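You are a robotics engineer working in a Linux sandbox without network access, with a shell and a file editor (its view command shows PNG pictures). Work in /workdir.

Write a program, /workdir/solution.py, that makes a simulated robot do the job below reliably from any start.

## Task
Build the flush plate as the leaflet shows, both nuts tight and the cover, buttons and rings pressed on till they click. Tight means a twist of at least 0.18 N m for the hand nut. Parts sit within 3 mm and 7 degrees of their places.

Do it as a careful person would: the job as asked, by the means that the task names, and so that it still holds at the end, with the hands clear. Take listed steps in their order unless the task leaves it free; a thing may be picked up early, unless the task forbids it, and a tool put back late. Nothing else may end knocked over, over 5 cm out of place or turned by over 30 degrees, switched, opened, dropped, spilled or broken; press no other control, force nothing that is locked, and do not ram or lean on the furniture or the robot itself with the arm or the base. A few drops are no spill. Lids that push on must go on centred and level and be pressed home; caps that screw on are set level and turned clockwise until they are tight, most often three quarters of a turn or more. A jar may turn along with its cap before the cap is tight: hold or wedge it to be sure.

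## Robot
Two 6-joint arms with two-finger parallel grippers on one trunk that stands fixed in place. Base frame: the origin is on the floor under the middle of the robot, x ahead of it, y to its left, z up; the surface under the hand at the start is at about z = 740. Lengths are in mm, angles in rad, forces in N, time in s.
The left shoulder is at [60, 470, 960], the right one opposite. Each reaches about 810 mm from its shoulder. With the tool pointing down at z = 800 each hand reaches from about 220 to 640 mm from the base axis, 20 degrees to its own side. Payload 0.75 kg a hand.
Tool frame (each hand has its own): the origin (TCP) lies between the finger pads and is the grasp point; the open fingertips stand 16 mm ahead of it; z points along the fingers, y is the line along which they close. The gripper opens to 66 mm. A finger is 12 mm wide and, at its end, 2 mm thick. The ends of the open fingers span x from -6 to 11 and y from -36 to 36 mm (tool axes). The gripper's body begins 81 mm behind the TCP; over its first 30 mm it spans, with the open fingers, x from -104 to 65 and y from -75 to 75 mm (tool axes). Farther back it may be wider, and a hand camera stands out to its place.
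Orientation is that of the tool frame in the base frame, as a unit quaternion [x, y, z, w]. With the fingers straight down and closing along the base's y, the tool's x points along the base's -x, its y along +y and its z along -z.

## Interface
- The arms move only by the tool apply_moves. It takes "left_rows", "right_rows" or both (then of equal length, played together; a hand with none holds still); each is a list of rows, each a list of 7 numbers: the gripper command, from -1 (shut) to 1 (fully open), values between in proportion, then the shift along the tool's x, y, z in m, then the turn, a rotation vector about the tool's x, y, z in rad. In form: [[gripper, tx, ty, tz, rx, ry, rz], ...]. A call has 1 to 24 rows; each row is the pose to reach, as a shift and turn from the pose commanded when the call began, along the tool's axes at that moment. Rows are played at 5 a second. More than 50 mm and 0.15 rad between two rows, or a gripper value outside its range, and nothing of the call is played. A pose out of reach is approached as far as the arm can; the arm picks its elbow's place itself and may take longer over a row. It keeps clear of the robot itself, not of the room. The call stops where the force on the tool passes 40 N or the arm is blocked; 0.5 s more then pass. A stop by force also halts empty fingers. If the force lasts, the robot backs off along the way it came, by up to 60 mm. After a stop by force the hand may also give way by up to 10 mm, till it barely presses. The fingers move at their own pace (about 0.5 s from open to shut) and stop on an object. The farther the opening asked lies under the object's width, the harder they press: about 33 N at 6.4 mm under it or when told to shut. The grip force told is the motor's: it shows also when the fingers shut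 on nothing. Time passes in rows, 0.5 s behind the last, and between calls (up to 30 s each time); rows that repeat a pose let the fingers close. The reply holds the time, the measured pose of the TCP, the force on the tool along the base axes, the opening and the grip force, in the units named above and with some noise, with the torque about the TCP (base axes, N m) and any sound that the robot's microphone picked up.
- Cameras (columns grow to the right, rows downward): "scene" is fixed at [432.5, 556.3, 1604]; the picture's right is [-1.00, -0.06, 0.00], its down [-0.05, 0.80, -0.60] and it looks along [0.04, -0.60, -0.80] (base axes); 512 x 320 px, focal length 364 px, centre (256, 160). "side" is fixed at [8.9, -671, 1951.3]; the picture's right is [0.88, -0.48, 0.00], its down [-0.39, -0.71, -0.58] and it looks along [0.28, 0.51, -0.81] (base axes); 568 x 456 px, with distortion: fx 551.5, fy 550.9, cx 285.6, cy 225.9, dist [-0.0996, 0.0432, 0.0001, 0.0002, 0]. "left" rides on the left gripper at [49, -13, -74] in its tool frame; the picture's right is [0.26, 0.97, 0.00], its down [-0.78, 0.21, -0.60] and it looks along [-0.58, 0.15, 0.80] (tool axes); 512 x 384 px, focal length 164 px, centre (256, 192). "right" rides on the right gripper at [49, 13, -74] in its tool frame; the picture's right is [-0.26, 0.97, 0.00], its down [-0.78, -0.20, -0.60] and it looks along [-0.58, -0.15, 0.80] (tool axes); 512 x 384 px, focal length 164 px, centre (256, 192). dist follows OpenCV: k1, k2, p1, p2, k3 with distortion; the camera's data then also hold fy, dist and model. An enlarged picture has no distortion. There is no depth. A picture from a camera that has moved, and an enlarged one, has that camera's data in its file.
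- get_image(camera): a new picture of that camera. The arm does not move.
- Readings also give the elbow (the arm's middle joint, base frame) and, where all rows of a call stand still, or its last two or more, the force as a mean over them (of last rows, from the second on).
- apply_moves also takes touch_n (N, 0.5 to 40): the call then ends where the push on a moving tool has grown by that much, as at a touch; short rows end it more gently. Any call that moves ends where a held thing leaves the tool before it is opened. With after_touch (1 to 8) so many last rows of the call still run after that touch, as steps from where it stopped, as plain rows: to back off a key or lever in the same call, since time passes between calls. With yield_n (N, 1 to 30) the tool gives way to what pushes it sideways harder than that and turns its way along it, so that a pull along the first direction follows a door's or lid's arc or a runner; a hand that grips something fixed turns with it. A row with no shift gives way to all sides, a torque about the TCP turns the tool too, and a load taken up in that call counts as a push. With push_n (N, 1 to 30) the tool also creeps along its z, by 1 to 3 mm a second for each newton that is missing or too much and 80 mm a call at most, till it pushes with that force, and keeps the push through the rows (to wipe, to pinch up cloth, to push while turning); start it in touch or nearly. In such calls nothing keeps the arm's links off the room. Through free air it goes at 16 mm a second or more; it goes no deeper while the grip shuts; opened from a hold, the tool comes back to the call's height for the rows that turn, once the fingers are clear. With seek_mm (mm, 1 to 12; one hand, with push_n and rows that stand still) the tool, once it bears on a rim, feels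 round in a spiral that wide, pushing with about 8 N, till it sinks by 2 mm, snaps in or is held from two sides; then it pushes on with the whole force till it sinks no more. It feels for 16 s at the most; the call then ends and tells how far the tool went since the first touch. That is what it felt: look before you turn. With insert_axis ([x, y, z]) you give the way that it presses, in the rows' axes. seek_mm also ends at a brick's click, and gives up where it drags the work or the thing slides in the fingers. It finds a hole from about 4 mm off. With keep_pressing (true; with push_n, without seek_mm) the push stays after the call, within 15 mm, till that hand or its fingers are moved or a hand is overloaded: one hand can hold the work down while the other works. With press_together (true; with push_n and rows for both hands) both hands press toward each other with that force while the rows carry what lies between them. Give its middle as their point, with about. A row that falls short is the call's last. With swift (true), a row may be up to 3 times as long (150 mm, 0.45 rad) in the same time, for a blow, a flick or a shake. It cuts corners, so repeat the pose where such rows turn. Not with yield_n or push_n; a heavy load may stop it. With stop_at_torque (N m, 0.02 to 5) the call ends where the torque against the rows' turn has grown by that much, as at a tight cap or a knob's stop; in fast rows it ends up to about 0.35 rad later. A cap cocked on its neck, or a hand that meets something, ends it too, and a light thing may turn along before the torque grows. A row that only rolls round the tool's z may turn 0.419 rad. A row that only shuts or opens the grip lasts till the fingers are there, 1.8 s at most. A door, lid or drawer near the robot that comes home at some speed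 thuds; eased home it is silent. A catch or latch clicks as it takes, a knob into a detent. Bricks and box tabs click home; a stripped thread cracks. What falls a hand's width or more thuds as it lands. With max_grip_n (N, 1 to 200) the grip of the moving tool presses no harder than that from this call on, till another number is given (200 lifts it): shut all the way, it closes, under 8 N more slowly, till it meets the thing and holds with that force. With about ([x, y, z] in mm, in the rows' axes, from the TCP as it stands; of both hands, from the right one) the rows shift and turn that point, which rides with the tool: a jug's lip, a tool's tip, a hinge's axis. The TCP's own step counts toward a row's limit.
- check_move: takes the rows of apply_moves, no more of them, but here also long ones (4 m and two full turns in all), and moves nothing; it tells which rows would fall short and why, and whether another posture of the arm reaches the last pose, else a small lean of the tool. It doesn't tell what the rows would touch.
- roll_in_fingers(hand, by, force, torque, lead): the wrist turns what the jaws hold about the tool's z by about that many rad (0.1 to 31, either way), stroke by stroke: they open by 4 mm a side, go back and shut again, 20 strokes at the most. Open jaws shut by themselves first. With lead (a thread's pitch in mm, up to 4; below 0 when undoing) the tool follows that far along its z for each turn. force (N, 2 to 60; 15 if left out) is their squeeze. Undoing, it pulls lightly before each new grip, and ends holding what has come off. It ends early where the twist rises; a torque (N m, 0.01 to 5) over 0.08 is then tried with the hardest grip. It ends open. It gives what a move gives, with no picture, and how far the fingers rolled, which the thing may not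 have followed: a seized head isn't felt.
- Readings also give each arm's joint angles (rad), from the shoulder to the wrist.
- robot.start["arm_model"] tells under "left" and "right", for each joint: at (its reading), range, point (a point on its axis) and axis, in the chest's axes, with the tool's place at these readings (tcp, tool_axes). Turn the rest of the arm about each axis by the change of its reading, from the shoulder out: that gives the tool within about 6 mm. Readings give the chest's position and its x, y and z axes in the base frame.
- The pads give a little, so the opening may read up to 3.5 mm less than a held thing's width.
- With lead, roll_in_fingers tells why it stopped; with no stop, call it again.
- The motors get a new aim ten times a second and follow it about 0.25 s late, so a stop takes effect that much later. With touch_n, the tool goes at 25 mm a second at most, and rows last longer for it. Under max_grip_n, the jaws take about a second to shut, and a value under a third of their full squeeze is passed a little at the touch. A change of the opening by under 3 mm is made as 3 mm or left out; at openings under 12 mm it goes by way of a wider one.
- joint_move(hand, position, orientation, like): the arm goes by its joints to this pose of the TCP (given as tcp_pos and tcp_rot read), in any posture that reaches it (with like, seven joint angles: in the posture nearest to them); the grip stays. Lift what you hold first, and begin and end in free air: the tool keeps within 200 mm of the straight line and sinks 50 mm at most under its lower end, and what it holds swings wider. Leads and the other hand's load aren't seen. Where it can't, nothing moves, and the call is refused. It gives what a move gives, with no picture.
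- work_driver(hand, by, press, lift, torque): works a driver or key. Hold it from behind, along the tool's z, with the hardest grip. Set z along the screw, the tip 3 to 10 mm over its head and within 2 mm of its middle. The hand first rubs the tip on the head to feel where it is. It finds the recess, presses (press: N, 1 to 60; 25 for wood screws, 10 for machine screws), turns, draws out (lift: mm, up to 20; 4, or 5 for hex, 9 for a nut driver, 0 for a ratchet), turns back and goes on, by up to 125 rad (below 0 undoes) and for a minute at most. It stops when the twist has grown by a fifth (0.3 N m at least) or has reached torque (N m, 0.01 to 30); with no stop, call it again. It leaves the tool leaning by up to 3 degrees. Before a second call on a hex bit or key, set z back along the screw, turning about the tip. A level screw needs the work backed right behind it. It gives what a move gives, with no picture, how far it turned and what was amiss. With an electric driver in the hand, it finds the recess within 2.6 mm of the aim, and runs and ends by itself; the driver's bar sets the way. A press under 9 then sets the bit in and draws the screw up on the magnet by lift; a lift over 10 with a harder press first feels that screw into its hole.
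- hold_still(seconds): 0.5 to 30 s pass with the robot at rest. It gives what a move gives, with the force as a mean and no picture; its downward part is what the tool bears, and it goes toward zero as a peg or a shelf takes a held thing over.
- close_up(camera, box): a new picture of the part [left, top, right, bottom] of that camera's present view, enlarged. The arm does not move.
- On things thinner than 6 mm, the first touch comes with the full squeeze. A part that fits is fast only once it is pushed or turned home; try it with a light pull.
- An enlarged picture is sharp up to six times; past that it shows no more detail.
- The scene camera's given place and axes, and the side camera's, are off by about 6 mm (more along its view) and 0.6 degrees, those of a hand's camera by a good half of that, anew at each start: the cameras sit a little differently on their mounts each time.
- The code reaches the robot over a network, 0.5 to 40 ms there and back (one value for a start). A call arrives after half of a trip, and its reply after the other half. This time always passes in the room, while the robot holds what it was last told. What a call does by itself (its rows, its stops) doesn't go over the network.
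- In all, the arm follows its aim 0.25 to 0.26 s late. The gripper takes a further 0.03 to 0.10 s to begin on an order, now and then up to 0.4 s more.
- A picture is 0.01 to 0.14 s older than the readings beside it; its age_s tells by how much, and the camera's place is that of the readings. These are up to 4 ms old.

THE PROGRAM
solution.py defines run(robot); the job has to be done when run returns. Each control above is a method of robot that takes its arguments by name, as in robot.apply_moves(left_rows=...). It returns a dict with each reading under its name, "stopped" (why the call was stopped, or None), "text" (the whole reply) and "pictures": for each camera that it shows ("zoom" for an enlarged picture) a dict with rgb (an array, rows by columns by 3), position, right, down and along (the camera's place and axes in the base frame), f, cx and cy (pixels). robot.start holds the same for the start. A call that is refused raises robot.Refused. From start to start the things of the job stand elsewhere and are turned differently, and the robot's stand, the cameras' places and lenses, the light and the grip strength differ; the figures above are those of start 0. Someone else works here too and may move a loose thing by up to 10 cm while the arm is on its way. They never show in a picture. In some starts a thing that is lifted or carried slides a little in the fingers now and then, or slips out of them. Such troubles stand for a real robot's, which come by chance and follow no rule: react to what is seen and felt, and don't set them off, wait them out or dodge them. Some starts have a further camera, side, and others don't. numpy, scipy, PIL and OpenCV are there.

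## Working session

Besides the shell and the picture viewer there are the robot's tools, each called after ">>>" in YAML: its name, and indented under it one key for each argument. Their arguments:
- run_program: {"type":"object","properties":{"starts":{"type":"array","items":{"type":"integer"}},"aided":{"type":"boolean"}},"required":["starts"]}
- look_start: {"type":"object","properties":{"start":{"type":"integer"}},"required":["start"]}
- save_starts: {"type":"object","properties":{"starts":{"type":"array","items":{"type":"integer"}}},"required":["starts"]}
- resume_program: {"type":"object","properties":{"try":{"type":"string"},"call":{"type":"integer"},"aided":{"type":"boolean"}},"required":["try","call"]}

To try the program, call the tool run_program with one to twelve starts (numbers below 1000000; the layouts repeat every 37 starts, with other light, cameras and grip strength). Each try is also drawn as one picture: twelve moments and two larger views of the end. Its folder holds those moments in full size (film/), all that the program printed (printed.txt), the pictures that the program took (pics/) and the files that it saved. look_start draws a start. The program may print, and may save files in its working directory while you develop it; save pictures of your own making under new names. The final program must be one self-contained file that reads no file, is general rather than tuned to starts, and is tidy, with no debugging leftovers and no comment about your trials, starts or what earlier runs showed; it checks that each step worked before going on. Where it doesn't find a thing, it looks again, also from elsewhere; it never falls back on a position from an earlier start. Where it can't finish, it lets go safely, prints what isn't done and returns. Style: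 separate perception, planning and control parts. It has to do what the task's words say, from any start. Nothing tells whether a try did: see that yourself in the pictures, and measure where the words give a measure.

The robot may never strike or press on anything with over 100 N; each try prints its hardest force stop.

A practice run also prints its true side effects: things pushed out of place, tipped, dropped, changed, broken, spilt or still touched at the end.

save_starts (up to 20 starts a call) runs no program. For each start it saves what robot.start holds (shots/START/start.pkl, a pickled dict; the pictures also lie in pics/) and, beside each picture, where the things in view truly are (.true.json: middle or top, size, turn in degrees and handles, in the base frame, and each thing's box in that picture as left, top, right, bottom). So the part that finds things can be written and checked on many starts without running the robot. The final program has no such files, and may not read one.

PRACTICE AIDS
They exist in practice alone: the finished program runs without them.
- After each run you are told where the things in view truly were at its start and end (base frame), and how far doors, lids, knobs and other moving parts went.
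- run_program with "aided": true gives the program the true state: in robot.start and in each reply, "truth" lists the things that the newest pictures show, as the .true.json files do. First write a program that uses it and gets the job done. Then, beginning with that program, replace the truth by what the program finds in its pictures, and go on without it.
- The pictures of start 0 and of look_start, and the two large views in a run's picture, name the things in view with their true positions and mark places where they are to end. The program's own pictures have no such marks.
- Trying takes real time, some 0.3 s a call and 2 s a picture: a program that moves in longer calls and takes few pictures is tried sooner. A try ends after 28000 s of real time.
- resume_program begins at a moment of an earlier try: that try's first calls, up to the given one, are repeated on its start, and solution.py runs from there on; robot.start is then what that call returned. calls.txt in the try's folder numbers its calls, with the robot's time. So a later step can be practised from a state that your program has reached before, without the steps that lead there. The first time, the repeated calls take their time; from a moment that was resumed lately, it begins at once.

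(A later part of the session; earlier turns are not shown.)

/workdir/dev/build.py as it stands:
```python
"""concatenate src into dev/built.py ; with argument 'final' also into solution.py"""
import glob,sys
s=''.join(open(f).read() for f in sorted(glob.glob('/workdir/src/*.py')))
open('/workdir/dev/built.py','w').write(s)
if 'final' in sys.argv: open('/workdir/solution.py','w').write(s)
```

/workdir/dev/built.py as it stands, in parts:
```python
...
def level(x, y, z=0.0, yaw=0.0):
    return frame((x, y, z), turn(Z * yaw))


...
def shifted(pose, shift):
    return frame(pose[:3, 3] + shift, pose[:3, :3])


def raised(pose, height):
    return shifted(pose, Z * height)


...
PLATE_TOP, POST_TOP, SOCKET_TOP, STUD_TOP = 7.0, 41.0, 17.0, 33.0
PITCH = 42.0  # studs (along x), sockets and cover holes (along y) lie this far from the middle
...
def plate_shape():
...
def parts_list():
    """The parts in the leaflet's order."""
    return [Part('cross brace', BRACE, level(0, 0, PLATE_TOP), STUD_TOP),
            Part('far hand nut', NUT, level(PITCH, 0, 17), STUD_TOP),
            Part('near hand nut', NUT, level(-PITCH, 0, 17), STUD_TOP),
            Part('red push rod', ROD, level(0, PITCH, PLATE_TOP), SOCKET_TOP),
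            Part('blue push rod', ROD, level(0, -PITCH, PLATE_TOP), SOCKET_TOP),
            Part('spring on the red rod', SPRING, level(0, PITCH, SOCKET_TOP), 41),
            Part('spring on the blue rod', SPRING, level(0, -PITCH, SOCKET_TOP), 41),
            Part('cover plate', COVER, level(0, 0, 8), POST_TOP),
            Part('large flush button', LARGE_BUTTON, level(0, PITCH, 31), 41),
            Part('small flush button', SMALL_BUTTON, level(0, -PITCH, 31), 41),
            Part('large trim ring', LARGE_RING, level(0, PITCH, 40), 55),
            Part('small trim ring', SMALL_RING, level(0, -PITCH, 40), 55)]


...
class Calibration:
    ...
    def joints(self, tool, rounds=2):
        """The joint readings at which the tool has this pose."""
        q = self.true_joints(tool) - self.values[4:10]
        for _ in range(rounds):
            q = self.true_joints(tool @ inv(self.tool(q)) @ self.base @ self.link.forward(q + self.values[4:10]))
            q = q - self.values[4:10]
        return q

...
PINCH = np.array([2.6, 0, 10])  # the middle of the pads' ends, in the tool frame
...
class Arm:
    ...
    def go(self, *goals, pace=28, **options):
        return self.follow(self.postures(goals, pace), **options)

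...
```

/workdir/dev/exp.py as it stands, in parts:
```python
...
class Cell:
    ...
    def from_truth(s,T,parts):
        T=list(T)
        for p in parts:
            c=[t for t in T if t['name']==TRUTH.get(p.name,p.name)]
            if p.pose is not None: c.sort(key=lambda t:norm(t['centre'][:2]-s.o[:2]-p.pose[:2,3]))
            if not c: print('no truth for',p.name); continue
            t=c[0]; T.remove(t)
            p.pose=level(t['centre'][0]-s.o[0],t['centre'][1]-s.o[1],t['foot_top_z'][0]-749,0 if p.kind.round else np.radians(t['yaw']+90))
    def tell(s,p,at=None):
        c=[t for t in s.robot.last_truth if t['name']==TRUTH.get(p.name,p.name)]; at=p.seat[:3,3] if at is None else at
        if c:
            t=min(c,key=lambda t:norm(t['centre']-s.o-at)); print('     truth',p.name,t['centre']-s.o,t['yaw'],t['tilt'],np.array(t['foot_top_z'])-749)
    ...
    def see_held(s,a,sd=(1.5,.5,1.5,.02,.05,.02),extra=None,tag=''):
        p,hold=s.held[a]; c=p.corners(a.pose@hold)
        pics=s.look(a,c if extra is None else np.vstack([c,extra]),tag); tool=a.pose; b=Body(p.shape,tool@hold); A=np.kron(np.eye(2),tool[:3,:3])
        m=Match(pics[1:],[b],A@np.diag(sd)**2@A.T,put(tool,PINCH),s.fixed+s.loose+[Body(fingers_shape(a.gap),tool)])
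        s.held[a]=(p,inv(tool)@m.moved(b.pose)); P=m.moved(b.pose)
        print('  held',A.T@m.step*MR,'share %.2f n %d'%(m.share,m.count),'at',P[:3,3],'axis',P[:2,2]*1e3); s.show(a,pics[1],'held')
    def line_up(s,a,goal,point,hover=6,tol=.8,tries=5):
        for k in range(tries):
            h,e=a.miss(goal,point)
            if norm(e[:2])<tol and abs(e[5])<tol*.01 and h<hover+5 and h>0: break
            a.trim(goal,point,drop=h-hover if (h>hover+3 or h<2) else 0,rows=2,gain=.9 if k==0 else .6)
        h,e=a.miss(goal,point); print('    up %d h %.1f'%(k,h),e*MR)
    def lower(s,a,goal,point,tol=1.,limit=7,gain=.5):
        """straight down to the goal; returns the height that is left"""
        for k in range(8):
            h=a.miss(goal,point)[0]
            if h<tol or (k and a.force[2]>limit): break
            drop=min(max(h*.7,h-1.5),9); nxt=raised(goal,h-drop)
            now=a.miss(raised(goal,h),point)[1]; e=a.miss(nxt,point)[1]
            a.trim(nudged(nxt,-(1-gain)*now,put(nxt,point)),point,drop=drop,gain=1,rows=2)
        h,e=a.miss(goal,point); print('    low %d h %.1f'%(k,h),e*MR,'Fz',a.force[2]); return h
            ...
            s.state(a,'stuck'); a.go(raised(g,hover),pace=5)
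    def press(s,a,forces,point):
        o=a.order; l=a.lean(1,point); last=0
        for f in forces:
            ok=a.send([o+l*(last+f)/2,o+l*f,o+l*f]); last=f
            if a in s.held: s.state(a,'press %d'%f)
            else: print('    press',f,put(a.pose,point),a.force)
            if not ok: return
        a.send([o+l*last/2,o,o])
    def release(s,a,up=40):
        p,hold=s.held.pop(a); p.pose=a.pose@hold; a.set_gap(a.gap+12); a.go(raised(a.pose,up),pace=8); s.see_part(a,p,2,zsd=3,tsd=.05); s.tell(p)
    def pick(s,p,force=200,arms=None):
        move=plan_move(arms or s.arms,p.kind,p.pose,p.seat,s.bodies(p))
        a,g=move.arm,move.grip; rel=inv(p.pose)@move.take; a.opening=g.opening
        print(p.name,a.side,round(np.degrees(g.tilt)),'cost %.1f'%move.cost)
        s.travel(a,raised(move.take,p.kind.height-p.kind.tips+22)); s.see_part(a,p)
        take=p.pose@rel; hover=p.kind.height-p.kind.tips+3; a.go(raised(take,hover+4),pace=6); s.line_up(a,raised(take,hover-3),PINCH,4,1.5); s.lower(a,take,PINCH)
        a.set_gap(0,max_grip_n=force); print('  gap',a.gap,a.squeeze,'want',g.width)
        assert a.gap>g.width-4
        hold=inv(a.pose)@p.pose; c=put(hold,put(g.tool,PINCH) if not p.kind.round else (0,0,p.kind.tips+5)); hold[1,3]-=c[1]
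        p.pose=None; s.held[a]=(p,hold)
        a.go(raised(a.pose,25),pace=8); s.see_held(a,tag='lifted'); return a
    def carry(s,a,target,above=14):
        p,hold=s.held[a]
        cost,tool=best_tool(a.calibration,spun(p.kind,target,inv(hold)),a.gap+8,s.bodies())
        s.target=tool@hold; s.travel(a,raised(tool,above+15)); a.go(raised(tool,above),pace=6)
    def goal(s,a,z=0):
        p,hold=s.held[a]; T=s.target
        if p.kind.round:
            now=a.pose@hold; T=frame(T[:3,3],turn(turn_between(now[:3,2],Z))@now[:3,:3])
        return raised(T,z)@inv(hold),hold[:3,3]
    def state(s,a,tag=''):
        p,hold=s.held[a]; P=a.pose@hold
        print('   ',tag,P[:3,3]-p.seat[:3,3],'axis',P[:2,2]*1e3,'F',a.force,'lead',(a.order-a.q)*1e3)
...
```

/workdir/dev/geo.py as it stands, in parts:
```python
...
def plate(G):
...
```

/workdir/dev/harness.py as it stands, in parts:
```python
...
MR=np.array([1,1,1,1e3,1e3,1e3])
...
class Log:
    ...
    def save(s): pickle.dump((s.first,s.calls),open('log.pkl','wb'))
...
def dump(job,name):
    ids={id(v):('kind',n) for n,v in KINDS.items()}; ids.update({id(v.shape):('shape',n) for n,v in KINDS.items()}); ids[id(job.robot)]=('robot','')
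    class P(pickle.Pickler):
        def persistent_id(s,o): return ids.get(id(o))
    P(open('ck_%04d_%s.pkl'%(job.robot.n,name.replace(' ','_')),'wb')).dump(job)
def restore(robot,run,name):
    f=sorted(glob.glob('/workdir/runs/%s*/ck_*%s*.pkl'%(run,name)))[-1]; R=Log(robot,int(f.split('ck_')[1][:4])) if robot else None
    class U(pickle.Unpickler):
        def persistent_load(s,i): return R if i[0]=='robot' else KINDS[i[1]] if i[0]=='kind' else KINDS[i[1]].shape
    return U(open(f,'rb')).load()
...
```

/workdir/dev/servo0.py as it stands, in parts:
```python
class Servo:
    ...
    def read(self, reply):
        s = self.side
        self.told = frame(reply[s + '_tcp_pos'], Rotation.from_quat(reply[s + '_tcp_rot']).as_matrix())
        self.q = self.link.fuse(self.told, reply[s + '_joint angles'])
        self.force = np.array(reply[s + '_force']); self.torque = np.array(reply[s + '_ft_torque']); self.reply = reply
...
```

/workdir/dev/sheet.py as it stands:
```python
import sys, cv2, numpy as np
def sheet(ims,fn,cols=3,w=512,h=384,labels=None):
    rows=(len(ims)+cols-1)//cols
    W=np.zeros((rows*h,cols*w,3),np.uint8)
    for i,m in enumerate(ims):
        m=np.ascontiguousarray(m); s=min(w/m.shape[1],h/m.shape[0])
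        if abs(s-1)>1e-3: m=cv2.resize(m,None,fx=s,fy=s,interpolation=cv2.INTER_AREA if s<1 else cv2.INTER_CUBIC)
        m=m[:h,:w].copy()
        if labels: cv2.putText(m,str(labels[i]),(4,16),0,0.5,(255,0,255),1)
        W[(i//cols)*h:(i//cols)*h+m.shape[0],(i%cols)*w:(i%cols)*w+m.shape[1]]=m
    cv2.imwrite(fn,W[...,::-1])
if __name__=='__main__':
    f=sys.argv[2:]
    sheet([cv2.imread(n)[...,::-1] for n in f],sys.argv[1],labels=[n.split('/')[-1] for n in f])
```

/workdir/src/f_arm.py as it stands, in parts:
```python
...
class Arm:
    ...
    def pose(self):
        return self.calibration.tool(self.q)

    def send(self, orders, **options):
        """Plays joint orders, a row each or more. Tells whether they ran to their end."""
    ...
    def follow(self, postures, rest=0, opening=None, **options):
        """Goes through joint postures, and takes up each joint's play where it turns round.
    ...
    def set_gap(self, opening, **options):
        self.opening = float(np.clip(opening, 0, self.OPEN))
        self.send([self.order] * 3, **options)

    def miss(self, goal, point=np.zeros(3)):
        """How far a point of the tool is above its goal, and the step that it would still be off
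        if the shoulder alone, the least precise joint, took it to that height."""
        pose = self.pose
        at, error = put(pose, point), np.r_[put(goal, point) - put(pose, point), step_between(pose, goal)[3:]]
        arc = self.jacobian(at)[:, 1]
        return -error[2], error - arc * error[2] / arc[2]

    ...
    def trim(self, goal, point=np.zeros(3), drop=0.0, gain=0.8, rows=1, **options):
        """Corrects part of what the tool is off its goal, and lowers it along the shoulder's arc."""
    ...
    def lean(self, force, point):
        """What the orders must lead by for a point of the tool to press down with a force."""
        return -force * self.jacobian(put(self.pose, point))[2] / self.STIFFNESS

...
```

>>> resume_program:
  try: "019_start6"
  call: 81
  aided: true

```text
start 6: the program ran to its end; ended at 265 s after 57 calls; force stops 0; side effects: flush nut1 is still touched; picture: runs/020_start6/film.png
truly, at the start (base frame, mm): cross brace middle [607.0, 255.0, 764.0], turned -90.0 degrees; red push rod middle [313.0, 49.0, 766.0], turned 58.0 degrees; return spring middle [385.0, 78.0, 756.0], turned -31.0 degrees; blue push rod middle [352.0, 35.0, 766.0], turned -9.0 degrees; return spring middle [366.0, 282.0, 756.0], turned -24.0 degrees; hand nut middle [517.0, 270.0, 757.0], turned -91.0 degrees; large flush button middle [344.0, -87.0, 761.0], turned -8.0 degrees; hand nut middle [476.0, 256.0, 757.0], turned 4.0 degrees; small flush button middle [320.0, -193.0, 761.0], turned -84.0 degrees; cover plate middle [496.0, -219.0, 767.0], turned -90.0 degrees; large trim ring middle [332.0, 143.0, 754.0], turned 99.0 degrees; small trim ring middle [326.0, -306.0, 754.0], turned 118.0 degrees; back plate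 middle [472.0, 15.0, 769.0], turned -90.0 degrees; flush plate board middle [502.0, 5.0, 749.0], turned -90.0 degrees; flush plate leaflet middle [634.0, -55.0, 897.0], turned -90.0 degrees; guest soap middle [385.0, -380.0, 751.0], turned -90.0 degrees
truly, at the end (base frame, mm): cross brace middle [473.0, 14.0, 762.0], turned -90.0 degrees; red push rod middle [313.0, 49.0, 766.0], turned 58.0 degrees; return spring middle [385.0, 78.0, 756.0], turned -31.0 degrees; blue push rod middle [352.0, 35.0, 766.0], turned -9.0 degrees; return spring middle [367.0, 282.0, 756.0], turned -24.0 degrees; hand nut middle [517.0, 270.0, 757.0], turned -91.0 degrees; large flush button middle [344.0, -87.0, 761.0], turned -8.0 degrees; hand nut middle [431.0, 14.0, 776.0], turned -22.0 degrees; small flush button middle [320.0, -193.0, 761.0], turned -84.0 degrees; cover plate middle [496.0, -219.0, 767.0], turned -90.0 degrees; large trim ring middle [332.0, 143.0, 754.0], turned 99.0 degrees; small trim ring middle [326.0, -306.0, 754.0], turned 118.0 degrees; back plate middle [473.0, 14.0, 770.0], turned -90.0 degrees; flush plate board middle [502.0, 5.0, 749.0], turned -90.0 degrees; flush plate leaflet middle [634.0, -55.0, 897.0], turned -90.0 degrees; guest soap middle [385.0, -380.0, 751.0], turned -90.0 degrees
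3.1134896731528987 25 0.0 [590, 590, 590, 591, 591, 591, 592, 592, 592, 592, 592, 592, 592, 592, 592, 592, 592, 592, 592, 591, 591, 591, 590, 590, 590]
0 back h 2.4 [0.2 0.1] trims 1 h -0.4 dz -2.56 gap 26.7 9.6 F [ 12.4 -15.3  -4.7] T [-0.05  0.09  0.  ] lead 10 155.0 33.0
1 back h -0.5 [1.01 0.15] trims 0 h -0.5 dz -2.07 gap 26.7 8.9 F [ 11.6 -15.5   0. ] T [-0.13  0.    0.03] lead 10 -23.0 31.0
2 back h 1.2 [1.23 0.74] trims 0 h 1.2 dz 2.03 gap 26.7 9.4 F [  9.  -10.1  -0.3] T [-0.01  0.1   0.08] lead 15 157.0 31.0
3 back h 0.5 [0.19 0.96] trims 0 h 0.5 dz -1.06 gap 26.7 9.3 F [ 0.3 -0.1 -0.4] T [-0.23 -0.02  0.03] lead 10 -23.0 31.0
4 back h 1.0 [0.19 0.72] trims 0 h 1.0 dz -1.93 gap 26.7 10.3 F [ 14.2 -17.2  -4.3] T [0.29 0.21 0.02] lead 2 157.0 30.0
5 back h -1.0 [0.27 0.09] trims 0 h -1.0 dz 0.98 gap 26.7 9.6 F [ 7.2 -8.2 -6.3] T [-0.14 -0.17  0.03] lead 8 -24.0 30.0
6 back h 4.0 [-0.8   0.87] trims 1 h -0.5 dz 2.01 gap 26.7 10.3 F [ 12.8 -16.7  -5.3] T [ 0.09 -0.07  0.06] lead 10 156.0 30.0
7 back h 3.7 [-0.18  0.58] trims 1 h 1.4 dz -0.83 gap 26.7 9.9 F [-3.5  5.  -5.2] T [-0.14  0.01  0.03] lead 8 -24.0 30.0
8 back h 0.4 [-0.33 -0.33] trims 0 h 0.4 dz 0.45 gap 26.7 10.2 F [ 14.1 -18.   -4.9] T [0.29 0.19 0.01] lead 2 156.0 28.0
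9 back h 7.5 [-0.37  0.1 ] trims 2 h -1.7 dz 0.45 gap 26.7 10.4 F [ 10.7 -13.3  -4.4] T [ 0.06 -0.01  0.06] lead 3 -24.0 29.0
10 back h -0.8 [0.92 0.42] trims 0 h -0.8 dz 1.99 gap 26.7 9.4 F [ 4.2 -4.4 -5.7] T [-0.15 -0.17  0.05] lead 6 155.0 27.0
11 back h 2.1 [-1.3  -0.25] trims 2 h 1.3 dz 0.65 gap 26.7 9.6 F [  8.5 -10.   -4.1] T [ 0.09 -0.06  0.1 ] lead 15 -22.0 27.0
```

```bash
cd /workdir; ls runs/020_start6/*.pkl; cat > solution.py <<'EOF'
import sys; sys.path.insert(0,'/workdir/dev')
from exp import *
def run(robot):
    C=restore(robot,'020','snug')
    try: main(C)
    finally: C.robot.save()
def main(C):
    p=C.P['near hand nut']; a=C.L; tools=C.tools; dz=17.7-p.pose[2,3]
    for n in range(2):
        qs=[a.calibration.joints(raised(t,dz)) for t in tools]
        a.follow(qs[:-1][::-1],opening=41); g=raised(tools[0],dz)
        for j in range(3):
            h,e=a.miss(g,PINCH)
            if abs(h)<2 and norm(e[:2])<1.5: break
            a.trim(g,PINCH,drop=h,rows=2)
        a.set_gap(0,max_grip_n=200); a.send([a.order+a.lean(4,PINCH)]*2); turned=0
        while turned<3.1:
            d=.14 if a.torque[2]<.12 else .035; turned+=d
            a.send([a.order+np.eye(6)[5]*d]*2)
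            t=[t for t in C.robot.last_truth if t['name']=='hand nut' and abs(t['centre'][1]-14)<20][0]; b=[t for t in C.robot.last_truth if t['name']=='back plate'][0]
            if a.torque[2]>.08: print('%.2f'%turned,'gap',a.gap,'Fz',a.force[2],'T',a.torque[2],'lead %.0f'%((a.order-a.q)[5]*1e3),t['yaw'],t['centre'][2]-749,b['yaw'],[l for l in a.reply['text'].split('\n') if 'ound' in l or 'hear' in l])
            if a.torque[2]>.12: C.k=getattr(C,'k',0)+1
            if getattr(C,'k',0)>30: return
        a.send([a.order-a.lean(4,PINCH)]*2)
EOF
```

```text
runs/020_start6/ck_0138_snug.pkl
runs/020_start6/log.pkl
```

>>> resume_program:
  try: "020_start6"
  call: 138
  aided: true

```text
start 6: the program ran to its end; ended at 304 s after 36 calls; force stops 0; side effects: flush nut1 is still touched; picture: runs/021_start6/film.png
truly, at the start (base frame, mm): cross brace middle [607.0, 255.0, 764.0], turned -90.0 degrees; red push rod middle [313.0, 49.0, 766.0], turned 58.0 degrees; return spring middle [385.0, 78.0, 756.0], turned -31.0 degrees; blue push rod middle [352.0, 35.0, 766.0], turned -9.0 degrees; return spring middle [366.0, 282.0, 756.0], turned -24.0 degrees; hand nut middle [517.0, 270.0, 757.0], turned -91.0 degrees; large flush button middle [344.0, -87.0, 761.0], turned -8.0 degrees; hand nut middle [476.0, 256.0, 757.0], turned 4.0 degrees; small flush button middle [320.0, -193.0, 761.0], turned -84.0 degrees; cover plate middle [496.0, -219.0, 767.0], turned -90.0 degrees; large trim ring middle [332.0, 143.0, 754.0], turned 99.0 degrees; small trim ring middle [326.0, -306.0, 754.0], turned 118.0 degrees; back plate middle [472.0, 15.0, 769.0], turned -90.0 degrees; flush plate board middle [502.0, 5.0, 749.0], turned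 -90.0 degrees; flush plate leaflet middle [634.0, -55.0, 897.0], turned -90.0 degrees; guest soap middle [385.0, -380.0, 751.0], turned -90.0 degrees
truly, at the end (base frame, mm): cross brace middle [473.0, 14.0, 763.0], turned -90.0 degrees; red push rod middle [313.0, 48.0, 766.0], turned 58.0 degrees; return spring middle [385.0, 77.0, 756.0], turned -31.0 degrees; blue push rod middle [352.0, 34.0, 766.0], turned -9.0 degrees; return spring middle [367.0, 282.0, 756.0], turned -24.0 degrees; hand nut middle [518.0, 269.0, 757.0], turned -91.0 degrees; large flush button middle [344.0, -88.0, 761.0], turned -8.0 degrees; hand nut middle [431.0, 15.0, 777.0], turned -67.0 degrees; small flush button middle [320.0, -194.0, 761.0], turned -84.0 degrees; cover plate middle [496.0, -220.0, 767.0], turned -90.0 degrees; large trim ring middle [332.0, 142.0, 754.0], turned 99.0 degrees; small trim ring middle [326.0, -307.0, 754.0], turned 118.0 degrees; back plate middle [473.0, 14.0, 770.0], turned -90.0 degrees; flush plate board middle [502.0, 4.0, 749.0], turned -90.0 degrees; flush plate leaflet middle [634.0, -56.0, 897.0], turned -90.0 degrees; guest soap middle [385.0, -380.0, 751.0], turned -90.0 degrees
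0.14 gap 26.2 Fz -2.0 T 0.13 lead 15 -28.0 28.0 -90.0 []
0.32 gap 26.2 Fz -1.6 T 0.17 lead 20 -38.0 28.0 -90.0 []
0.35 gap 26.2 Fz -1.9 T 0.17 lead 21 -39.0 29.0 -90.0 []
0.39 gap 26.2 Fz -2.3 T 0.22 lead 26 -41.0 29.0 -90.0 []
0.42 gap 26.2 Fz -1.4 T 0.2 lead 22 -43.0 29.0 -90.0 []
0.46 gap 26.2 Fz -2.7 T 0.22 lead 24 -44.0 29.0 -90.0 []
0.49 gap 26.2 Fz -1.3 T 0.24 lead 24 -46.0 29.0 -90.0 []
0.53 gap 26.2 Fz -3.8 T 0.29 lead 28 -48.0 30.0 -90.0 []
0.56 gap 26.2 Fz -0.7 T 0.26 lead 33 -49.0 29.0 -90.0 []
0.60 gap 26.2 Fz -1.5 T 0.31 lead 29 -51.0 29.0 -90.0 []
0.63 gap 26.2 Fz -0.9 T 0.34 lead 39 -52.0 29.0 -90.0 []
0.67 gap 26.2 Fz -1.3 T 0.35 lead 42 -53.0 29.0 -90.0 []
0.70 gap 26.2 Fz -0.8 T 0.39 lead 40 -55.0 29.0 -90.0 []
0.74 gap 26.2 Fz -2.2 T 0.42 lead 42 -56.0 28.0 -90.0 []
0.77 gap 26.2 Fz -3.9 T 0.47 lead 45 -57.0 29.0 -90.0 []
0.81 gap 26.2 Fz -3.3 T 0.46 lead 53 -59.0 29.0 -90.0 []
0.84 gap 26.2 Fz -2.2 T 0.49 lead 53 -60.0 30.0 -90.0 []
0.88 gap 26.2 Fz -1.9 T 0.49 lead 57 -62.0 30.0 -90.0 []
0.91 gap 26.2 Fz -1.4 T 0.55 lead 59 -63.0 30.0 -90.0 []
0.95 gap 26.2 Fz -2.2 T 0.56 lead 59 -65.0 30.0 -90.0 []
0.98 gap 26.5 Fz -1.5 T 0.51 lead 52 -65.0 30.0 -90.0 []
1.02 gap 26.7 Fz -0.8 T 0.44 lead 51 -66.0 30.0 -90.0 []
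1.05 gap 26.7 Fz -1.3 T 0.4 lead 48 -66.0 30.0 -90.0 []
1.09 gap 26.7 Fz -2.5 T 0.43 lead 43 -66.0 30.0 -90.0 []
1.12 gap 26.7 Fz -0.5 T 0.36 lead 39 -67.0 32.0 -90.0 []
1.16 gap 26.7 Fz -0.5 T 0.33 lead 32 -67.0 32.0 -90.0 []
1.19 gap 26.7 Fz -0.6 T 0.35 lead 34 -67.0 32.0 -90.0 []
1.23 gap 26.7 Fz -0.1 T 0.34 lead 28 -67.0 32.0 -90.0 []
1.26 gap 26.7 Fz -0.7 T 0.22 lead 25 -67.0 32.0 -90.0 []
1.29 gap 26.5 Fz -1.4 T 0.21 lead 24 -67.0 30.0 -90.0 []
1.33 gap 26.2 Fz -2.2 T 0.17 lead 13 -67.0 28.0 -90.0 []
```

```bash
cd /workdir
python - <<'EOF'
s=open('/workdir/dev/exp.py').read()
a=s.index("    def lower(s"); b=s.index("    def press(s")
s=s[:a]+'''    def lower(s,a,goal,point,entry=0,tol=1.,limit=6):
        """down to the goal, passing straight through its last `entry` mm; returns the height that is left"""
        for k in range(20):
            h=a.miss(goal,point)[0]
            if h<tol or (k and a.force[2]>limit): break
            drop=np.clip(h*.75,min(h,2.5),max(5,(h-entry)*.75))
            a.trim(raised(goal,max(0,min(entry,h-drop/2))),point,drop=drop,gain=.6,rows=2)
            if s.loud and a in s.held: s.state(a)
        h,e=a.miss(raised(goal,h),point)[0]+h,a.miss(raised(goal,h),point)[1]; print('    low %d h %.1f'%(k,h),e*MR,'Fz',a.force[2]); return h
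    loud=False
    def enter(s,a,depth,need=4,hover=5):
        g,pt=s.goal(a); s.line_up(a,g,pt,8,2)
        for k in range(4):
            s.see_held(a); g,pt=s.goal(a); s.line_up(a,g,pt,hover)
            if s.lower(a,raised(g,-depth),pt,depth)<depth-need: return pt
            s.state(a,'stuck'); a.go(raised(g,hover),pace=5)
        raise RuntimeError('no entry')
'''+s[b:]
s=s.replace("s.line_up(a,raised(take,hover-3),PINCH,4,1.5); s.lower(a,take,PINCH)","s.line_up(a,raised(take,hover-3),PINCH,4,1.5); s.lower(a,take,PINCH,hover-3)")
s=s.replace("    def tell(s,p,at=None):","    def fresh(s):\n        new=parts_list()\n        for p,q in zip(s.parts,new): p.seat,p.entry=q.seat,q.entry\n        s.plate.shape=plate_shape()\n    def tell(s,p,at=None):")
open('/workdir/dev/exp.py','w').write(s)
s=open('/workdir/src/b_model.py').read()
s=s.replace("level(0, 0, PLATE_TOP), STUD_TOP","level(0, 0, 8), STUD_TOP").replace("NUT, level(PITCH, 0, 17)","NUT, level(PITCH, 0, 18)").replace("NUT, level(-PITCH, 0, 17)","NUT, level(-PITCH, 0, 18)")
open('/workdir/src/b_model.py','w').write(s)
EOF
python dev/build.py
cat > solution.py <<'EOF'
import sys; sys.path.insert(0,'/workdir/dev')
from exp import *
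def run(robot):
    C=restore(robot,'020','snug'); C.fresh()
    try: main(C)
    finally: C.robot.save()
def main(C):
    p=C.P['near hand nut']; a=C.L; p.pose=p.seat; a.set_gap(45); a.go(raised(a.pose,40),pace=8)
    C.from_truth(C.robot.last_truth,[C.P['red push rod'],C.P['blue push rod']])
    for n,f in (('red push rod',200),('blue push rod',200),('spring on the red rod',12),('spring on the blue rod',12)):
        p=C.P[n]; a=C.pick(p,f); C.carry(a,p.entry); pt=C.enter(a,(p.entry-p.seat)[2,3]); C.press(a,[6],pt); C.release(a); dump(C,n)
EOF
```

```text
(no output)
```

>>> resume_program:
  try: "020_start6"
  call: 138
  aided: true

```text
start 6: the program crashed; ended at 358 s after 92 calls; force stops 0; side effects: flush rod half is still touched; picture: runs/022_start6/film.png
truly, at the start (base frame, mm): cross brace middle [607.0, 255.0, 764.0], turned -90.0 degrees; red push rod middle [313.0, 49.0, 766.0], turned 58.0 degrees; return spring middle [385.0, 78.0, 756.0], turned -31.0 degrees; blue push rod middle [352.0, 35.0, 766.0], turned -9.0 degrees; return spring middle [366.0, 282.0, 756.0], turned -24.0 degrees; hand nut middle [517.0, 270.0, 757.0], turned -91.0 degrees; large flush button middle [344.0, -87.0, 761.0], turned -8.0 degrees; hand nut middle [476.0, 256.0, 757.0], turned 4.0 degrees; small flush button middle [320.0, -193.0, 761.0], turned -84.0 degrees; cover plate middle [496.0, -219.0, 767.0], turned -90.0 degrees; large trim ring middle [332.0, 143.0, 754.0], turned 99.0 degrees; small trim ring middle [326.0, -306.0, 754.0], turned 118.0 degrees; back plate middle [472.0, 15.0, 769.0], turned -90.0 degrees; flush plate board middle [502.0, 5.0, 749.0], turned -90.0 degrees; flush plate leaflet middle [634.0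, -55.0, 897.0], turned -90.0 degrees; guest soap middle [385.0, -380.0, 751.0], turned -90.0 degrees
truly, at the end (base frame, mm): cross brace middle [472.0, 14.0, 762.0], turned -90.0 degrees; red push rod middle [472.0, 56.0, 774.0], turned 75.0 degrees; return spring middle [385.0, 78.0, 756.0], turned -31.0 degrees; blue push rod middle [471.0, -28.0, 783.0], turned -23.0 degrees; return spring middle [367.0, 282.0, 756.0], turned -24.0 degrees; hand nut middle [517.0, 270.0, 757.0], turned -91.0 degrees; large flush button middle [344.0, -87.0, 761.0], turned -8.0 degrees; hand nut middle [430.0, 14.0, 775.0], turned -22.0 degrees; small flush button middle [320.0, -193.0, 761.0], turned -84.0 degrees; cover plate middle [496.0, -219.0, 767.0], turned -90.0 degrees; large trim ring middle [332.0, 143.0, 754.0], turned 99.0 degrees; small trim ring middle [326.0, -306.0, 754.0], turned 118.0 degrees; back plate middle [472.0, 14.0, 769.0], turned -90.0 degrees; flush plate board middle [502.0, 5.0, 749.0], turned -90.0 degrees; flush plate leaflet middle [634.0, -55.0, 897.0], turned -90.0 degrees; lip balm tin middle [468.0, -380.0, 750.0], turned -90.0 degrees
truly, parts that move: green guest tray left front ear turns from 90 (shut) to 0 (open) degrees: -0 at the start, -0 to -0 on the way, -0 at the end; green guest tray left inner wall turns from 90 (shut) to 0 (open) degrees: -0 at the start, -0 to -0 on the way, -0 at the end
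ed push rod [ 0. 41. 25.] 75.0 0 [ 8. 42.]
blue push rod right 15 cost 0.2
  part blue push rod [ 0.22  1.06  0.27  0.56  1.08 -0.  ] share 0.77 n 190 [-119.78   21.06    0.27]
    up 3 h 5.0 [ 0.57 -0.67  0.    6.01 -1.31  0.5 ]
    low 5 h -2.3 [-0.23  0.44  0.   10.38 -9.07 -0.82] Fz 2.9
  gap 10.5 33.6 want 12
  held [ 0.15 -0.01 -0.75 -7.36  8.85  1.91] share 0.92 n 152 at [-120.24   19.98   22.51] axis [12.67  8.01]
    up 3 h 6.1 [  0.21  -0.74   0.     4.93 -10.04  -1.08]
  held [ 0.09  0.02 -0.11  1.36  1.41 -0.34] share 0.90 n 152 at [  0.19 -41.11  22.96] axis [4.91 2.31]
    up 1 h 3.6 [-0.47 -0.3   0.    6.57 -8.13  1.58]
    low 2 h 9.0 [-1.61 -0.48  0.    6.91 -1.64 -1.7 ] Fz 10.6
    stuck [1.61 0.48 8.99] axis [1.64 6.91] F [-0.2 -1.3 10.6] lead [  0.16  12.11  13.47  -0.48 -11.92  -0.23]
  held [-0.05 -0.01  0.    1.13 -3.82 -0.3 ] share 0.83 n 152 at [ -0.72 -42.53  15.34] axis [0.47 2.9 ]
    up 4 h 5.1 [-0.22  0.08  0.    3.94  1.18  1.56]
    low 2 h 8.7 [-0.44 -0.27  0.    6.89 -1.05  1.91] Fz 6.5
    stuck [0.44 0.27 8.72] axis [1.05 6.89] F [-1.1 -1.6  6.5] lead [-0.14  8.01  8.78  3.09 -9.32 -3.44]
  held [  1.04   0.27  -0.78 -10.67  43.51   3.41] share 0.80 n 153 at [ -2.24 -43.3   18.32] axis [48.05 28.18]
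    up 3 h 5.9 [-0.12  0.17  0.    2.43 -3.4   2.32]
    low 3 h 10.6 [ 0.33 -0.41  0.    0.49 -4.78  0.66] Fz 10.4
    stuck [-0.33  0.41 10.65] axis [4.78 0.49] F [ 2.4  2.1 10.4] lead [-1.63 14.44 10.86 -4.01 -1.35  1.81]
  held [ -0.95  -0.24   0.59  11.86 -40.78  -3.76] share 0.90 n 152 at [ -1.14 -43.29  16.33] axis [-25.08  -7.68]
    up 3 h 6.9 [ 0.44  0.19 -0.   -3.37  2.05  2.11]
    low 2 h 9.9 [-1.42 -0.9   0.   -5.16  9.8  -0.74] Fz 7.5
    stuck [1.42 0.9  9.89] axis [-9.8  -5.17] F [ 0.  -0.8  7.5] lead [-0.2   6.36 11.16  1.73 -8.92 -3.12]
Traceback (most recent call last):
  File "solution.py", line 5, in run
    try: main(C)
         ~~~~^^^
  File "solution.py", line 11, in main
    p=C.P[n]; a=C.pick(p,f); C.carry(a,p.entry); pt=C.enter(a,(p.entry-p.seat)[2,3]); C.press(a,[6],pt); C.release(a); dump(C,n)
                                                    ~~~~~~~^^^^^^^^^^^^^^^^^^^^^^^^^
  File "/workdir/dev/exp.py", line 101, in enter
    raise RuntimeError('no entry')
RuntimeError: no entry
```

```bash
cd /workdir/runs/022_start6; head -22 printed.txt; python ../../dev/sheet.py /tmp/s.png $(ls v*.jpg | tail -9)
```

```text
red push rod left 10 cost 0.1
  part red push rod [-0.    0.26  0.04  0.08 -0.58  0.  ] share 0.91 n 190 [-159.     34.26    0.04]
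    up 3 h 1.5 [-0.04 -1.18  0.   -7.45 -9.84 -5.03]
    low 4 h -1.6 [  1.59  -1.51   0.   -22.22 -14.84   0.09] Fz 3.1
  gap 10.5 32.7 want 12
  held [  1.3    0.02  -0.19 -12.26 -14.34   1.64] share 0.94 n 171 at [-159.05   33.86   24.77] axis [-22.72   9.56]
    up 2 h 6.3 [  1.54   0.71   0.   -13.38  -8.58   1.64]
  held [ 0.12 -0.02 -0.17  2.77 -0.44 -0.36] share 0.94 n 171 at [-0.07 39.07 23.17] axis [ 1.17 -3.9 ]
    up 4 h 0.0 [-0.6  -0.38 -0.   -1.64 -1.71  0.9 ]
    low 3 h 0.5 [  0.69  -1.19   0.    -8.85 -10.68   0.7 ] Fz 4.0
    press 6 [-0.75  1.2   0.44] axis [12.51 -9.69] F [-5.7  7.2  9.7] lead [-2.66 19.28  6.78  2.1   5.4  -4.81]
  part red push rod [ -0.03  -0.87   0.51  -4.14 -10.19  -0.  ] share 0.86 n 155 [-0.57 42.    8.06]
     truth red push rod [ 0. 41. 25.] 75.0 0 [ 8. 42.]
blue push rod right 15 cost 0.2
  part blue push rod [ 0.22  1.06  0.27  0.56  1.08 -0.  ] share 0.77 n 190 [-119.78   21.06    0.27]
    up 3 h 5.0 [ 0.57 -0.67  0.    6.01 -1.31  0.5 ]
    low 5 h -2.3 [-0.23  0.44  0.   10.38 -9.07 -0.82] Fz 2.9
  gap 10.5 33.6 want 12
  held [ 0.15 -0.01 -0.75 -7.36  8.85  1.91] share 0.92 n 152 at [-120.24   19.98   22.51] axis [12.67  8.01]
    up 3 h 6.1 [  0.21  -0.74   0.     4.93 -10.04  -1.08]
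  held [ 0.09  0.02 -0.11  1.36  1.41 -0.34] share 0.90 n 152 at [  0.19 -41.11  22.96] axis [4.91 2.31]
    up 1 h 3.6 [-0.47 -0.3   0.    6.57 -8.13  1.58]
```

View /tmp/s.png

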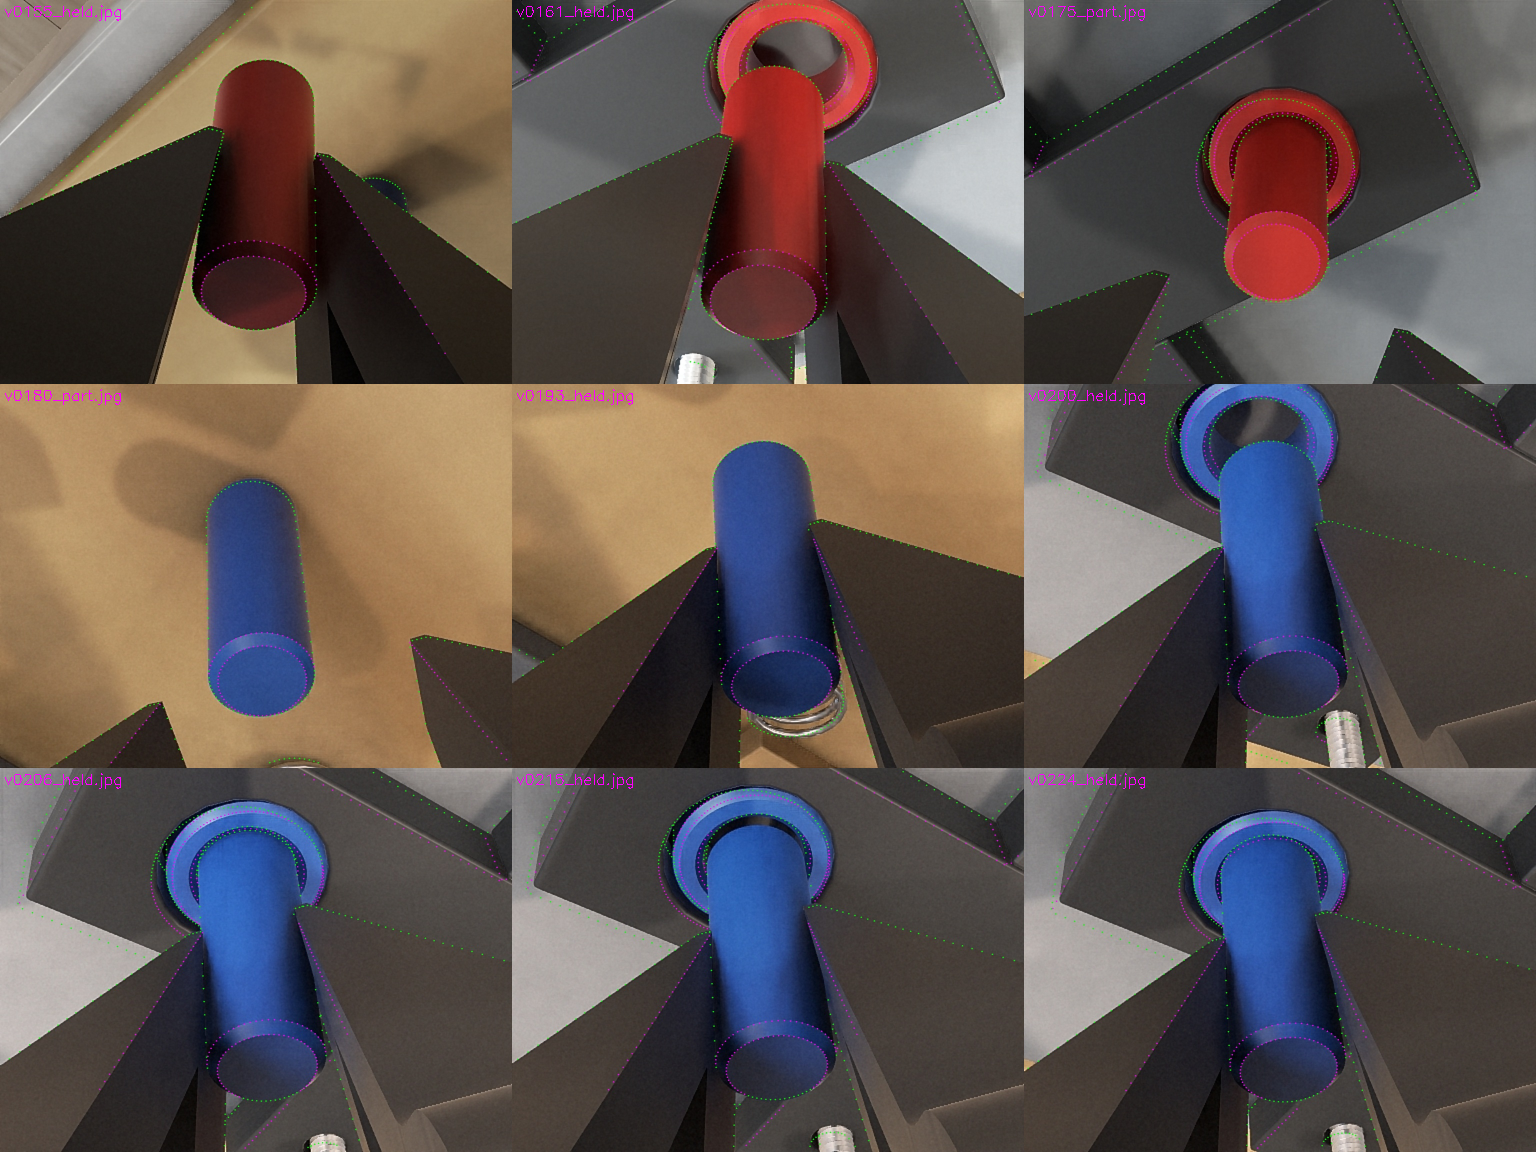

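```bash
cd /workdir; ls runs/022_start6/*.pkl; cat > solution.py <<'EOF'
import sys; sys.path.insert(0,'/workdir/dev')
from exp import *
def run(robot):
    C=restore(robot,'022','red_push'); C.fresh()
    try: main(C)
    finally: C.robot.save()
def main(C):
    p=C.P['blue push rod']; a=C.pick(p); C.carry(a,p.entry); g,pt=C.goal(a); C.line_up(a,g,pt,8,2); C.see_held(a); dump(C,'over')
    for off in ((2,0),(0,2),(-2,0),(0,-2)):
        g,pt=C.goal(a); g=shifted(g,(*off,0)); C.line_up(a,g,pt,5); C.lower(a,raised(g,-1),pt,1); C.state(a,'before')
        t0=a.reply['clock']
        a.send([a.order]*2,push_n=8,seek_mm=4,insert_axis=[float(v) for v in -a.pose[2,:3]]); C.state(a,'after'); print('t',a.reply['clock']-t0,[l for l in a.reply['text'].split('\n') if not l.startswith(('left','right','chest','clock'))])
        a.aim,a.order,a.slack=a.told,a.q,np.zeros(6); a.send([a.order]*2); C.state(a,'rest')
        for k in range(5):
            h=a.miss(g,pt)[0]
            if h>5: break
            a.go(raised(a.pose,10),pace=5); C.state(a,'lift')
EOF
```

```text
runs/022_start6/ck_0175_red_push_rod.pkl
runs/022_start6/log.pkl
```

>>> resume_program:
  try: "022_start6"
  call: 175
  aided: true

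```text
start 6: the program ran to its end; ended at 416 s after 61 calls; force stops 0; side effects: flush rod half is still touched; picture: runs/023_start6/film.png
truly, at the start (base frame, mm): cross brace middle [607.0, 255.0, 764.0], turned -90.0 degrees; red push rod middle [313.0, 49.0, 766.0], turned 58.0 degrees; return spring middle [385.0, 78.0, 756.0], turned -31.0 degrees; blue push rod middle [352.0, 35.0, 766.0], turned -9.0 degrees; return spring middle [366.0, 282.0, 756.0], turned -24.0 degrees; hand nut middle [517.0, 270.0, 757.0], turned -91.0 degrees; large flush button middle [344.0, -87.0, 761.0], turned -8.0 degrees; hand nut middle [476.0, 256.0, 757.0], turned 4.0 degrees; small flush button middle [320.0, -193.0, 761.0], turned -84.0 degrees; cover plate middle [496.0, -219.0, 767.0], turned -90.0 degrees; large trim ring middle [332.0, 143.0, 754.0], turned 99.0 degrees; small trim ring middle [326.0, -306.0, 754.0], turned 118.0 degrees; back plate middle [472.0, 15.0, 769.0], turned -90.0 degrees; flush plate board middle [502.0, 5.0, 749.0], turned -90.0 degrees; flush plate leaflet middle [634.0, -55.0, 897.0], turned -90.0 degrees; guest soap middle [385.0, -380.0, 751.0], turned -90.0 degrees
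truly, at the end (base frame, mm): cross brace middle [471.0, 12.0, 762.0], turned -90.0 degrees; red push rod middle [471.0, 54.0, 774.0], turned 75.0 degrees; return spring middle [384.0, 76.0, 756.0], turned -31.0 degrees; blue push rod middle [477.0, -46.0, 792.0], turned -27.0 degrees; return spring middle [366.0, 281.0, 756.0], turned -23.0 degrees; hand nut middle [516.0, 268.0, 757.0], turned -91.0 degrees; large flush button middle [343.0, -89.0, 761.0], turned -8.0 degrees; hand nut middle [429.0, 12.0, 775.0], turned -22.0 degrees; small flush button middle [319.0, -195.0, 761.0], turned -84.0 degrees; cover plate middle [495.0, -221.0, 767.0], turned -90.0 degrees; large trim ring middle [331.0, 141.0, 754.0], turned 99.0 degrees; small trim ring middle [325.0, -308.0, 754.0], turned 118.0 degrees; back plate middle [471.0, 12.0, 769.0], turned -90.0 degrees; flush plate board middle [501.0, 3.0, 749.0], turned -90.0 degrees; flush plate leaflet middle [633.0, -57.0, 897.0], turned -90.0 degrees; lip balm tin middle [468.0, -380.0, 750.0], turned -90.0 degrees
truly, parts that move: green guest tray left front ear turns from 90 (shut) to 0 (open) degrees: -0 at the start, -0 to -0 on the way, -0 at the end; green guest tray left inner wall turns from 90 (shut) to 0 (open) degrees: -0 at the start, -0 to -0 on the way, -0 at the end
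, -0.3]']
    rest [ 3.25  4.39 10.3 ] axis [-17.6  -18.01] F [0.9 0.7 9.1] lead [-0.6   0.11 -0.26  1.5   0.49  5.9 ]
    lift [-0.46  1.74 10.43] axis [-2.44 -5.73] F [10.3  9.9 -1.4] lead [ -0.5  -28.25  -8.43  -3.91   1.73  14.84]
    lift [-4.41 -1.9  10.72] axis [13.11 10.85] F [ 4.4  5.2 -5.7] lead [ -1.03 -40.73 -14.5   -4.37  -2.43  15.87]
    lift [-5.61 -2.58 19.28] axis [16.68 12.63] F [ 5.4  5.1 -5.3] lead [ -1.21 -40.74 -19.    -5.95  -1.64  16.  ]
    up 2 h 6.3 [ 0.35 -0.22  0.   10.13 -7.43 -3.4 ]
    low 3 h 1.5 [-1.45 -2.52  0.   -0.86  1.93 -3.5 ] Fz 8.2
    before [-0.55  2.52 10.53] axis [-1.93 -0.87] F [5.7 6.  8.2] lead [ -4.12  -5.69 -10.15  -4.59  -2.73  22.92]
STOP stopped in row 2 (right hand): it sank and bears again, or is held from two sides; the commanded pose is now the measured one
    after [-0.96 -1.6   0.78] axis [-16.05 -16.28] F [-1.9 -3.  -0.6] lead [0. 0. 0. 0. 0. 0.]
t 7.100000000000023 ['the right tool went since the first touch: [-0.8, -4.7, -9.7]', 'stopped in row 2 (right hand): it sank and bears again, or is held from two sides; the commanded pose is now the measured one']
    rest [-0.96 -1.5   0.88] axis [-16.16 -16.46] F [-1.4 -2.   0.4] lead [-0.11  0.05  0.21 -0.02 -0.05 -0.06]
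    lift [-1.18 -2.11  7.12] axis [-14.09 -12.85] F [ 6.8  6.3 -6.7] lead [ -0.09 -21.98  -1.71   1.46   3.9   -1.53]
    lift [-2.12 -3.2  15.26] axis [-9.37 -7.74] F [ 2.4  2.7 -5.7] lead [  0.07 -24.79  -2.61   1.32  -0.4   -0.92]
    up 2 h 6.5 [-0.65 -0.29  0.   -2.89  3.8   0.75]
    low 2 h 0.3 [ 0.14  0.23  0.    0.76  0.42 -0.15] Fz 1.9
    before [-0.14 -2.23  9.35] axis [-0.42  0.76] F [-9.1 -9.2  1.9] lead [-2.74  4.73  7.54 -0.23 -8.61  1.09]
    after [ 1.47  0.46 -0.47] axis [-25.47 -34.44] F [10.5 14.9  6.6] lead [  0.12   9.07 -45.35 -15.31  82.4   31.37]
t 17.700000000000045 ['the right tool went since the first touch: [1.2, 0.8, -1.1]']
    rest [ 1.27  0.33 -0.49] axis [-24.86 -35.58] F [10.  14.9  6.5] lead [ 0.43  1.13 -2.42 -1.9   1.67  1.65]
    lift [-2.03 -2.9   0.66] axis [-10.81 -25.36] F [10.1 15.  -6.1] lead [  1.45 -24.23 -13.61  -6.12   5.12   4.6 ]
    lift [-4.02 -5.41  1.79] axis [ -1.32 -13.89] F [ 10.5  16.1 -10.1] lead [  1.67 -38.3  -15.1   -4.87   5.86   4.79]
    lift [  4.31 -19.75  10.52] axis [7.65 5.14] F [ 8.5  8.  -5.2] lead [ 26.36 -38.12 -16.39   2.85 -12.74   4.15]
    lift [  3.73 -20.5   18.17] axis [10.08  5.22] F [ 4.8  5.5 -5.4] lead [ 27.02 -39.62 -21.61   1.62  -7.73   2.22]
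```

```bash
cd /workdir; tail -n +7 runs/023_start6/printed.txt | cut -c1-220 | head -32
```

```text
    up 2 h 5.6 [ 1.34 -0.33  0.    7.8  -6.31 -0.47]
  held [ 0.11  0.01 -0.16 -2.41  1.25  0.55] share 0.91 n 144 at [ -1.26 -41.44  23.05] axis [5.15 2.29]
    up 1 h 4.3 [-0.59 -0.3   0.    6.96 -7.64  1.39]
    low 2 h 1.6 [-2.1  -0.41  0.    4.87  0.52 -5.11] Fz 10.3
    before [ 4.1   0.41 10.65] axis [-0.54  4.87] F [ 3.2  3.6 10.3] lead [  2.02   6.03  19.66   1.45 -13.72   3.5 ]
STOP stopped in row 2 (right hand): it sank and bears again, or is held from two sides; the commanded pose is now the measured one
    after [-0.34 -1.24  0.97] axis [-10.17 -14.27] F [-1.4 -3.   2.1] lead [0. 0. 0. 0. 0. 0.]
t 7.199999999999989 ['the right tool went since the first touch: [-5.0, -2.2, -9.9]', 'stopped in row 2 (right hand): it sank and bears again, or is held from two sides; the commanded pose is now the measured one']
    rest [-0.34 -1.24  1.07] axis [-10.2 -14.3] F [-2.5 -2.5  0.5] lead [ 0.    0.18 -0.02  0.   -0.12 -0.  ]
    lift [-0.85 -1.46  5.7 ] axis [-10.87 -11.79] F [ 4.   5.1 -7. ] lead [ -1.13 -22.78  -6.38   2.61  11.86  -0.43]
    lift [-2.03 -2.84 15.98] axis [-7.16 -7.53] F [ 3.4  3.8 -6. ] lead [ -1.09 -19.72 -10.32   3.09   7.07  -1.31]
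    up 4 h 7.1 [ 0.86 -0.57  0.   -2.95  0.42  0.8 ]
    low 4 h 1.5 [-1.7  -2.26  0.   -4.57  2.43 -1.2 ] Fz 8.7
    before [ 1.7   4.26 10.51] axis [-2.43 -4.57] F [3.4 4.  8.7] lead [-4.19 11.28 11.38  1.87 -3.13  3.24]
    after [ 3.26  4.31 10.29] axis [-15.29 -19.62] F [3.9 3.9 9.2] lead [ -4.52  22.9  -16.19   9.34  32.71 -28.11]
t 16.80000000000001 ['the right tool went since the first touch: [1.2, -0.6, -0.3]']
    rest [ 3.25  4.39 10.3 ] axis [-17.6  -18.01] F [0.9 0.7 9.1] lead [-0.6   0.11 -0.26  1.5   0.49  5.9 ]
    lift [-0.46  1.74 10.43] axis [-2.44 -5.73] F [10.3  9.9 -1.4] lead [ -0.5  -28.25  -8.43  -3.91   1.73  14.84]
    lift [-4.41 -1.9  10.72] axis [13.11 10.85] F [ 4.4  5.2 -5.7] lead [ -1.03 -40.73 -14.5   -4.37  -2.43  15.87]
    lift [-5.61 -2.58 19.28] axis [16.68 12.63] F [ 5.4  5.1 -5.3] lead [ -1.21 -40.74 -19.    -5.95  -1.64  16.  ]
    up 2 h 6.3 [ 0.35 -0.22  0.   10.13 -7.43 -3.4 ]
    low 3 h 1.5 [-1.45 -2.52  0.   -0.86  1.93 -3.5 ] Fz 8.2
    before [-0.55  2.52 10.53] axis [-1.93 -0.87] F [5.7 6.  8.2] lead [ -4.12  -5.69 -10.15  -4.59  -2.73  22.92]
STOP stopped in row 2 (right hand): it sank and bears again, or is held from two sides; the commanded pose is now the measured one
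    after [-0.96 -1.6   0.78] axis [-16.05 -16.28] F [-1.9 -3.  -0.6] lead [0. 0. 0. 0. 0. 0.]
t 7.100000000000023 ['the right tool went since the first touch: [-0.8, -4.7, -9.7]', 'stopped in row 2 (right hand): it sank and bears again, or is held from two sides; the commanded pose is now the measured one']
    rest [-0.96 -1.5   0.88] axis [-16.16 -16.46] F [-1.4 -2.   0.4] lead [-0.11  0.05  0.21 -0.02 -0.05 -0.06]
    lift [-1.18 -2.11  7.12] axis [-14.09 -12.85] F [ 6.8  6.3 -6.7] lead [ -0.09 -21.98  -1.71   1.46   3.9   -1.53]
    lift [-2.12 -3.2  15.26] axis [-9.37 -7.74] F [ 2.4  2.7 -5.7] lead [  0.07 -24.79  -2.61   1.32  -0.4   -0.92]
    up 2 h 6.5 [-0.65 -0.29  0.   -2.89  3.8   0.75]
    low 2 h 0.3 [ 0.14  0.23  0.    0.76  0.42 -0.15] Fz 1.9
    before [-0.14 -2.23  9.35] axis [-0.42  0.76] F [-9.1 -9.2  1.9] lead [-2.74  4.73  7.54 -0.23 -8.61  1.09]
```

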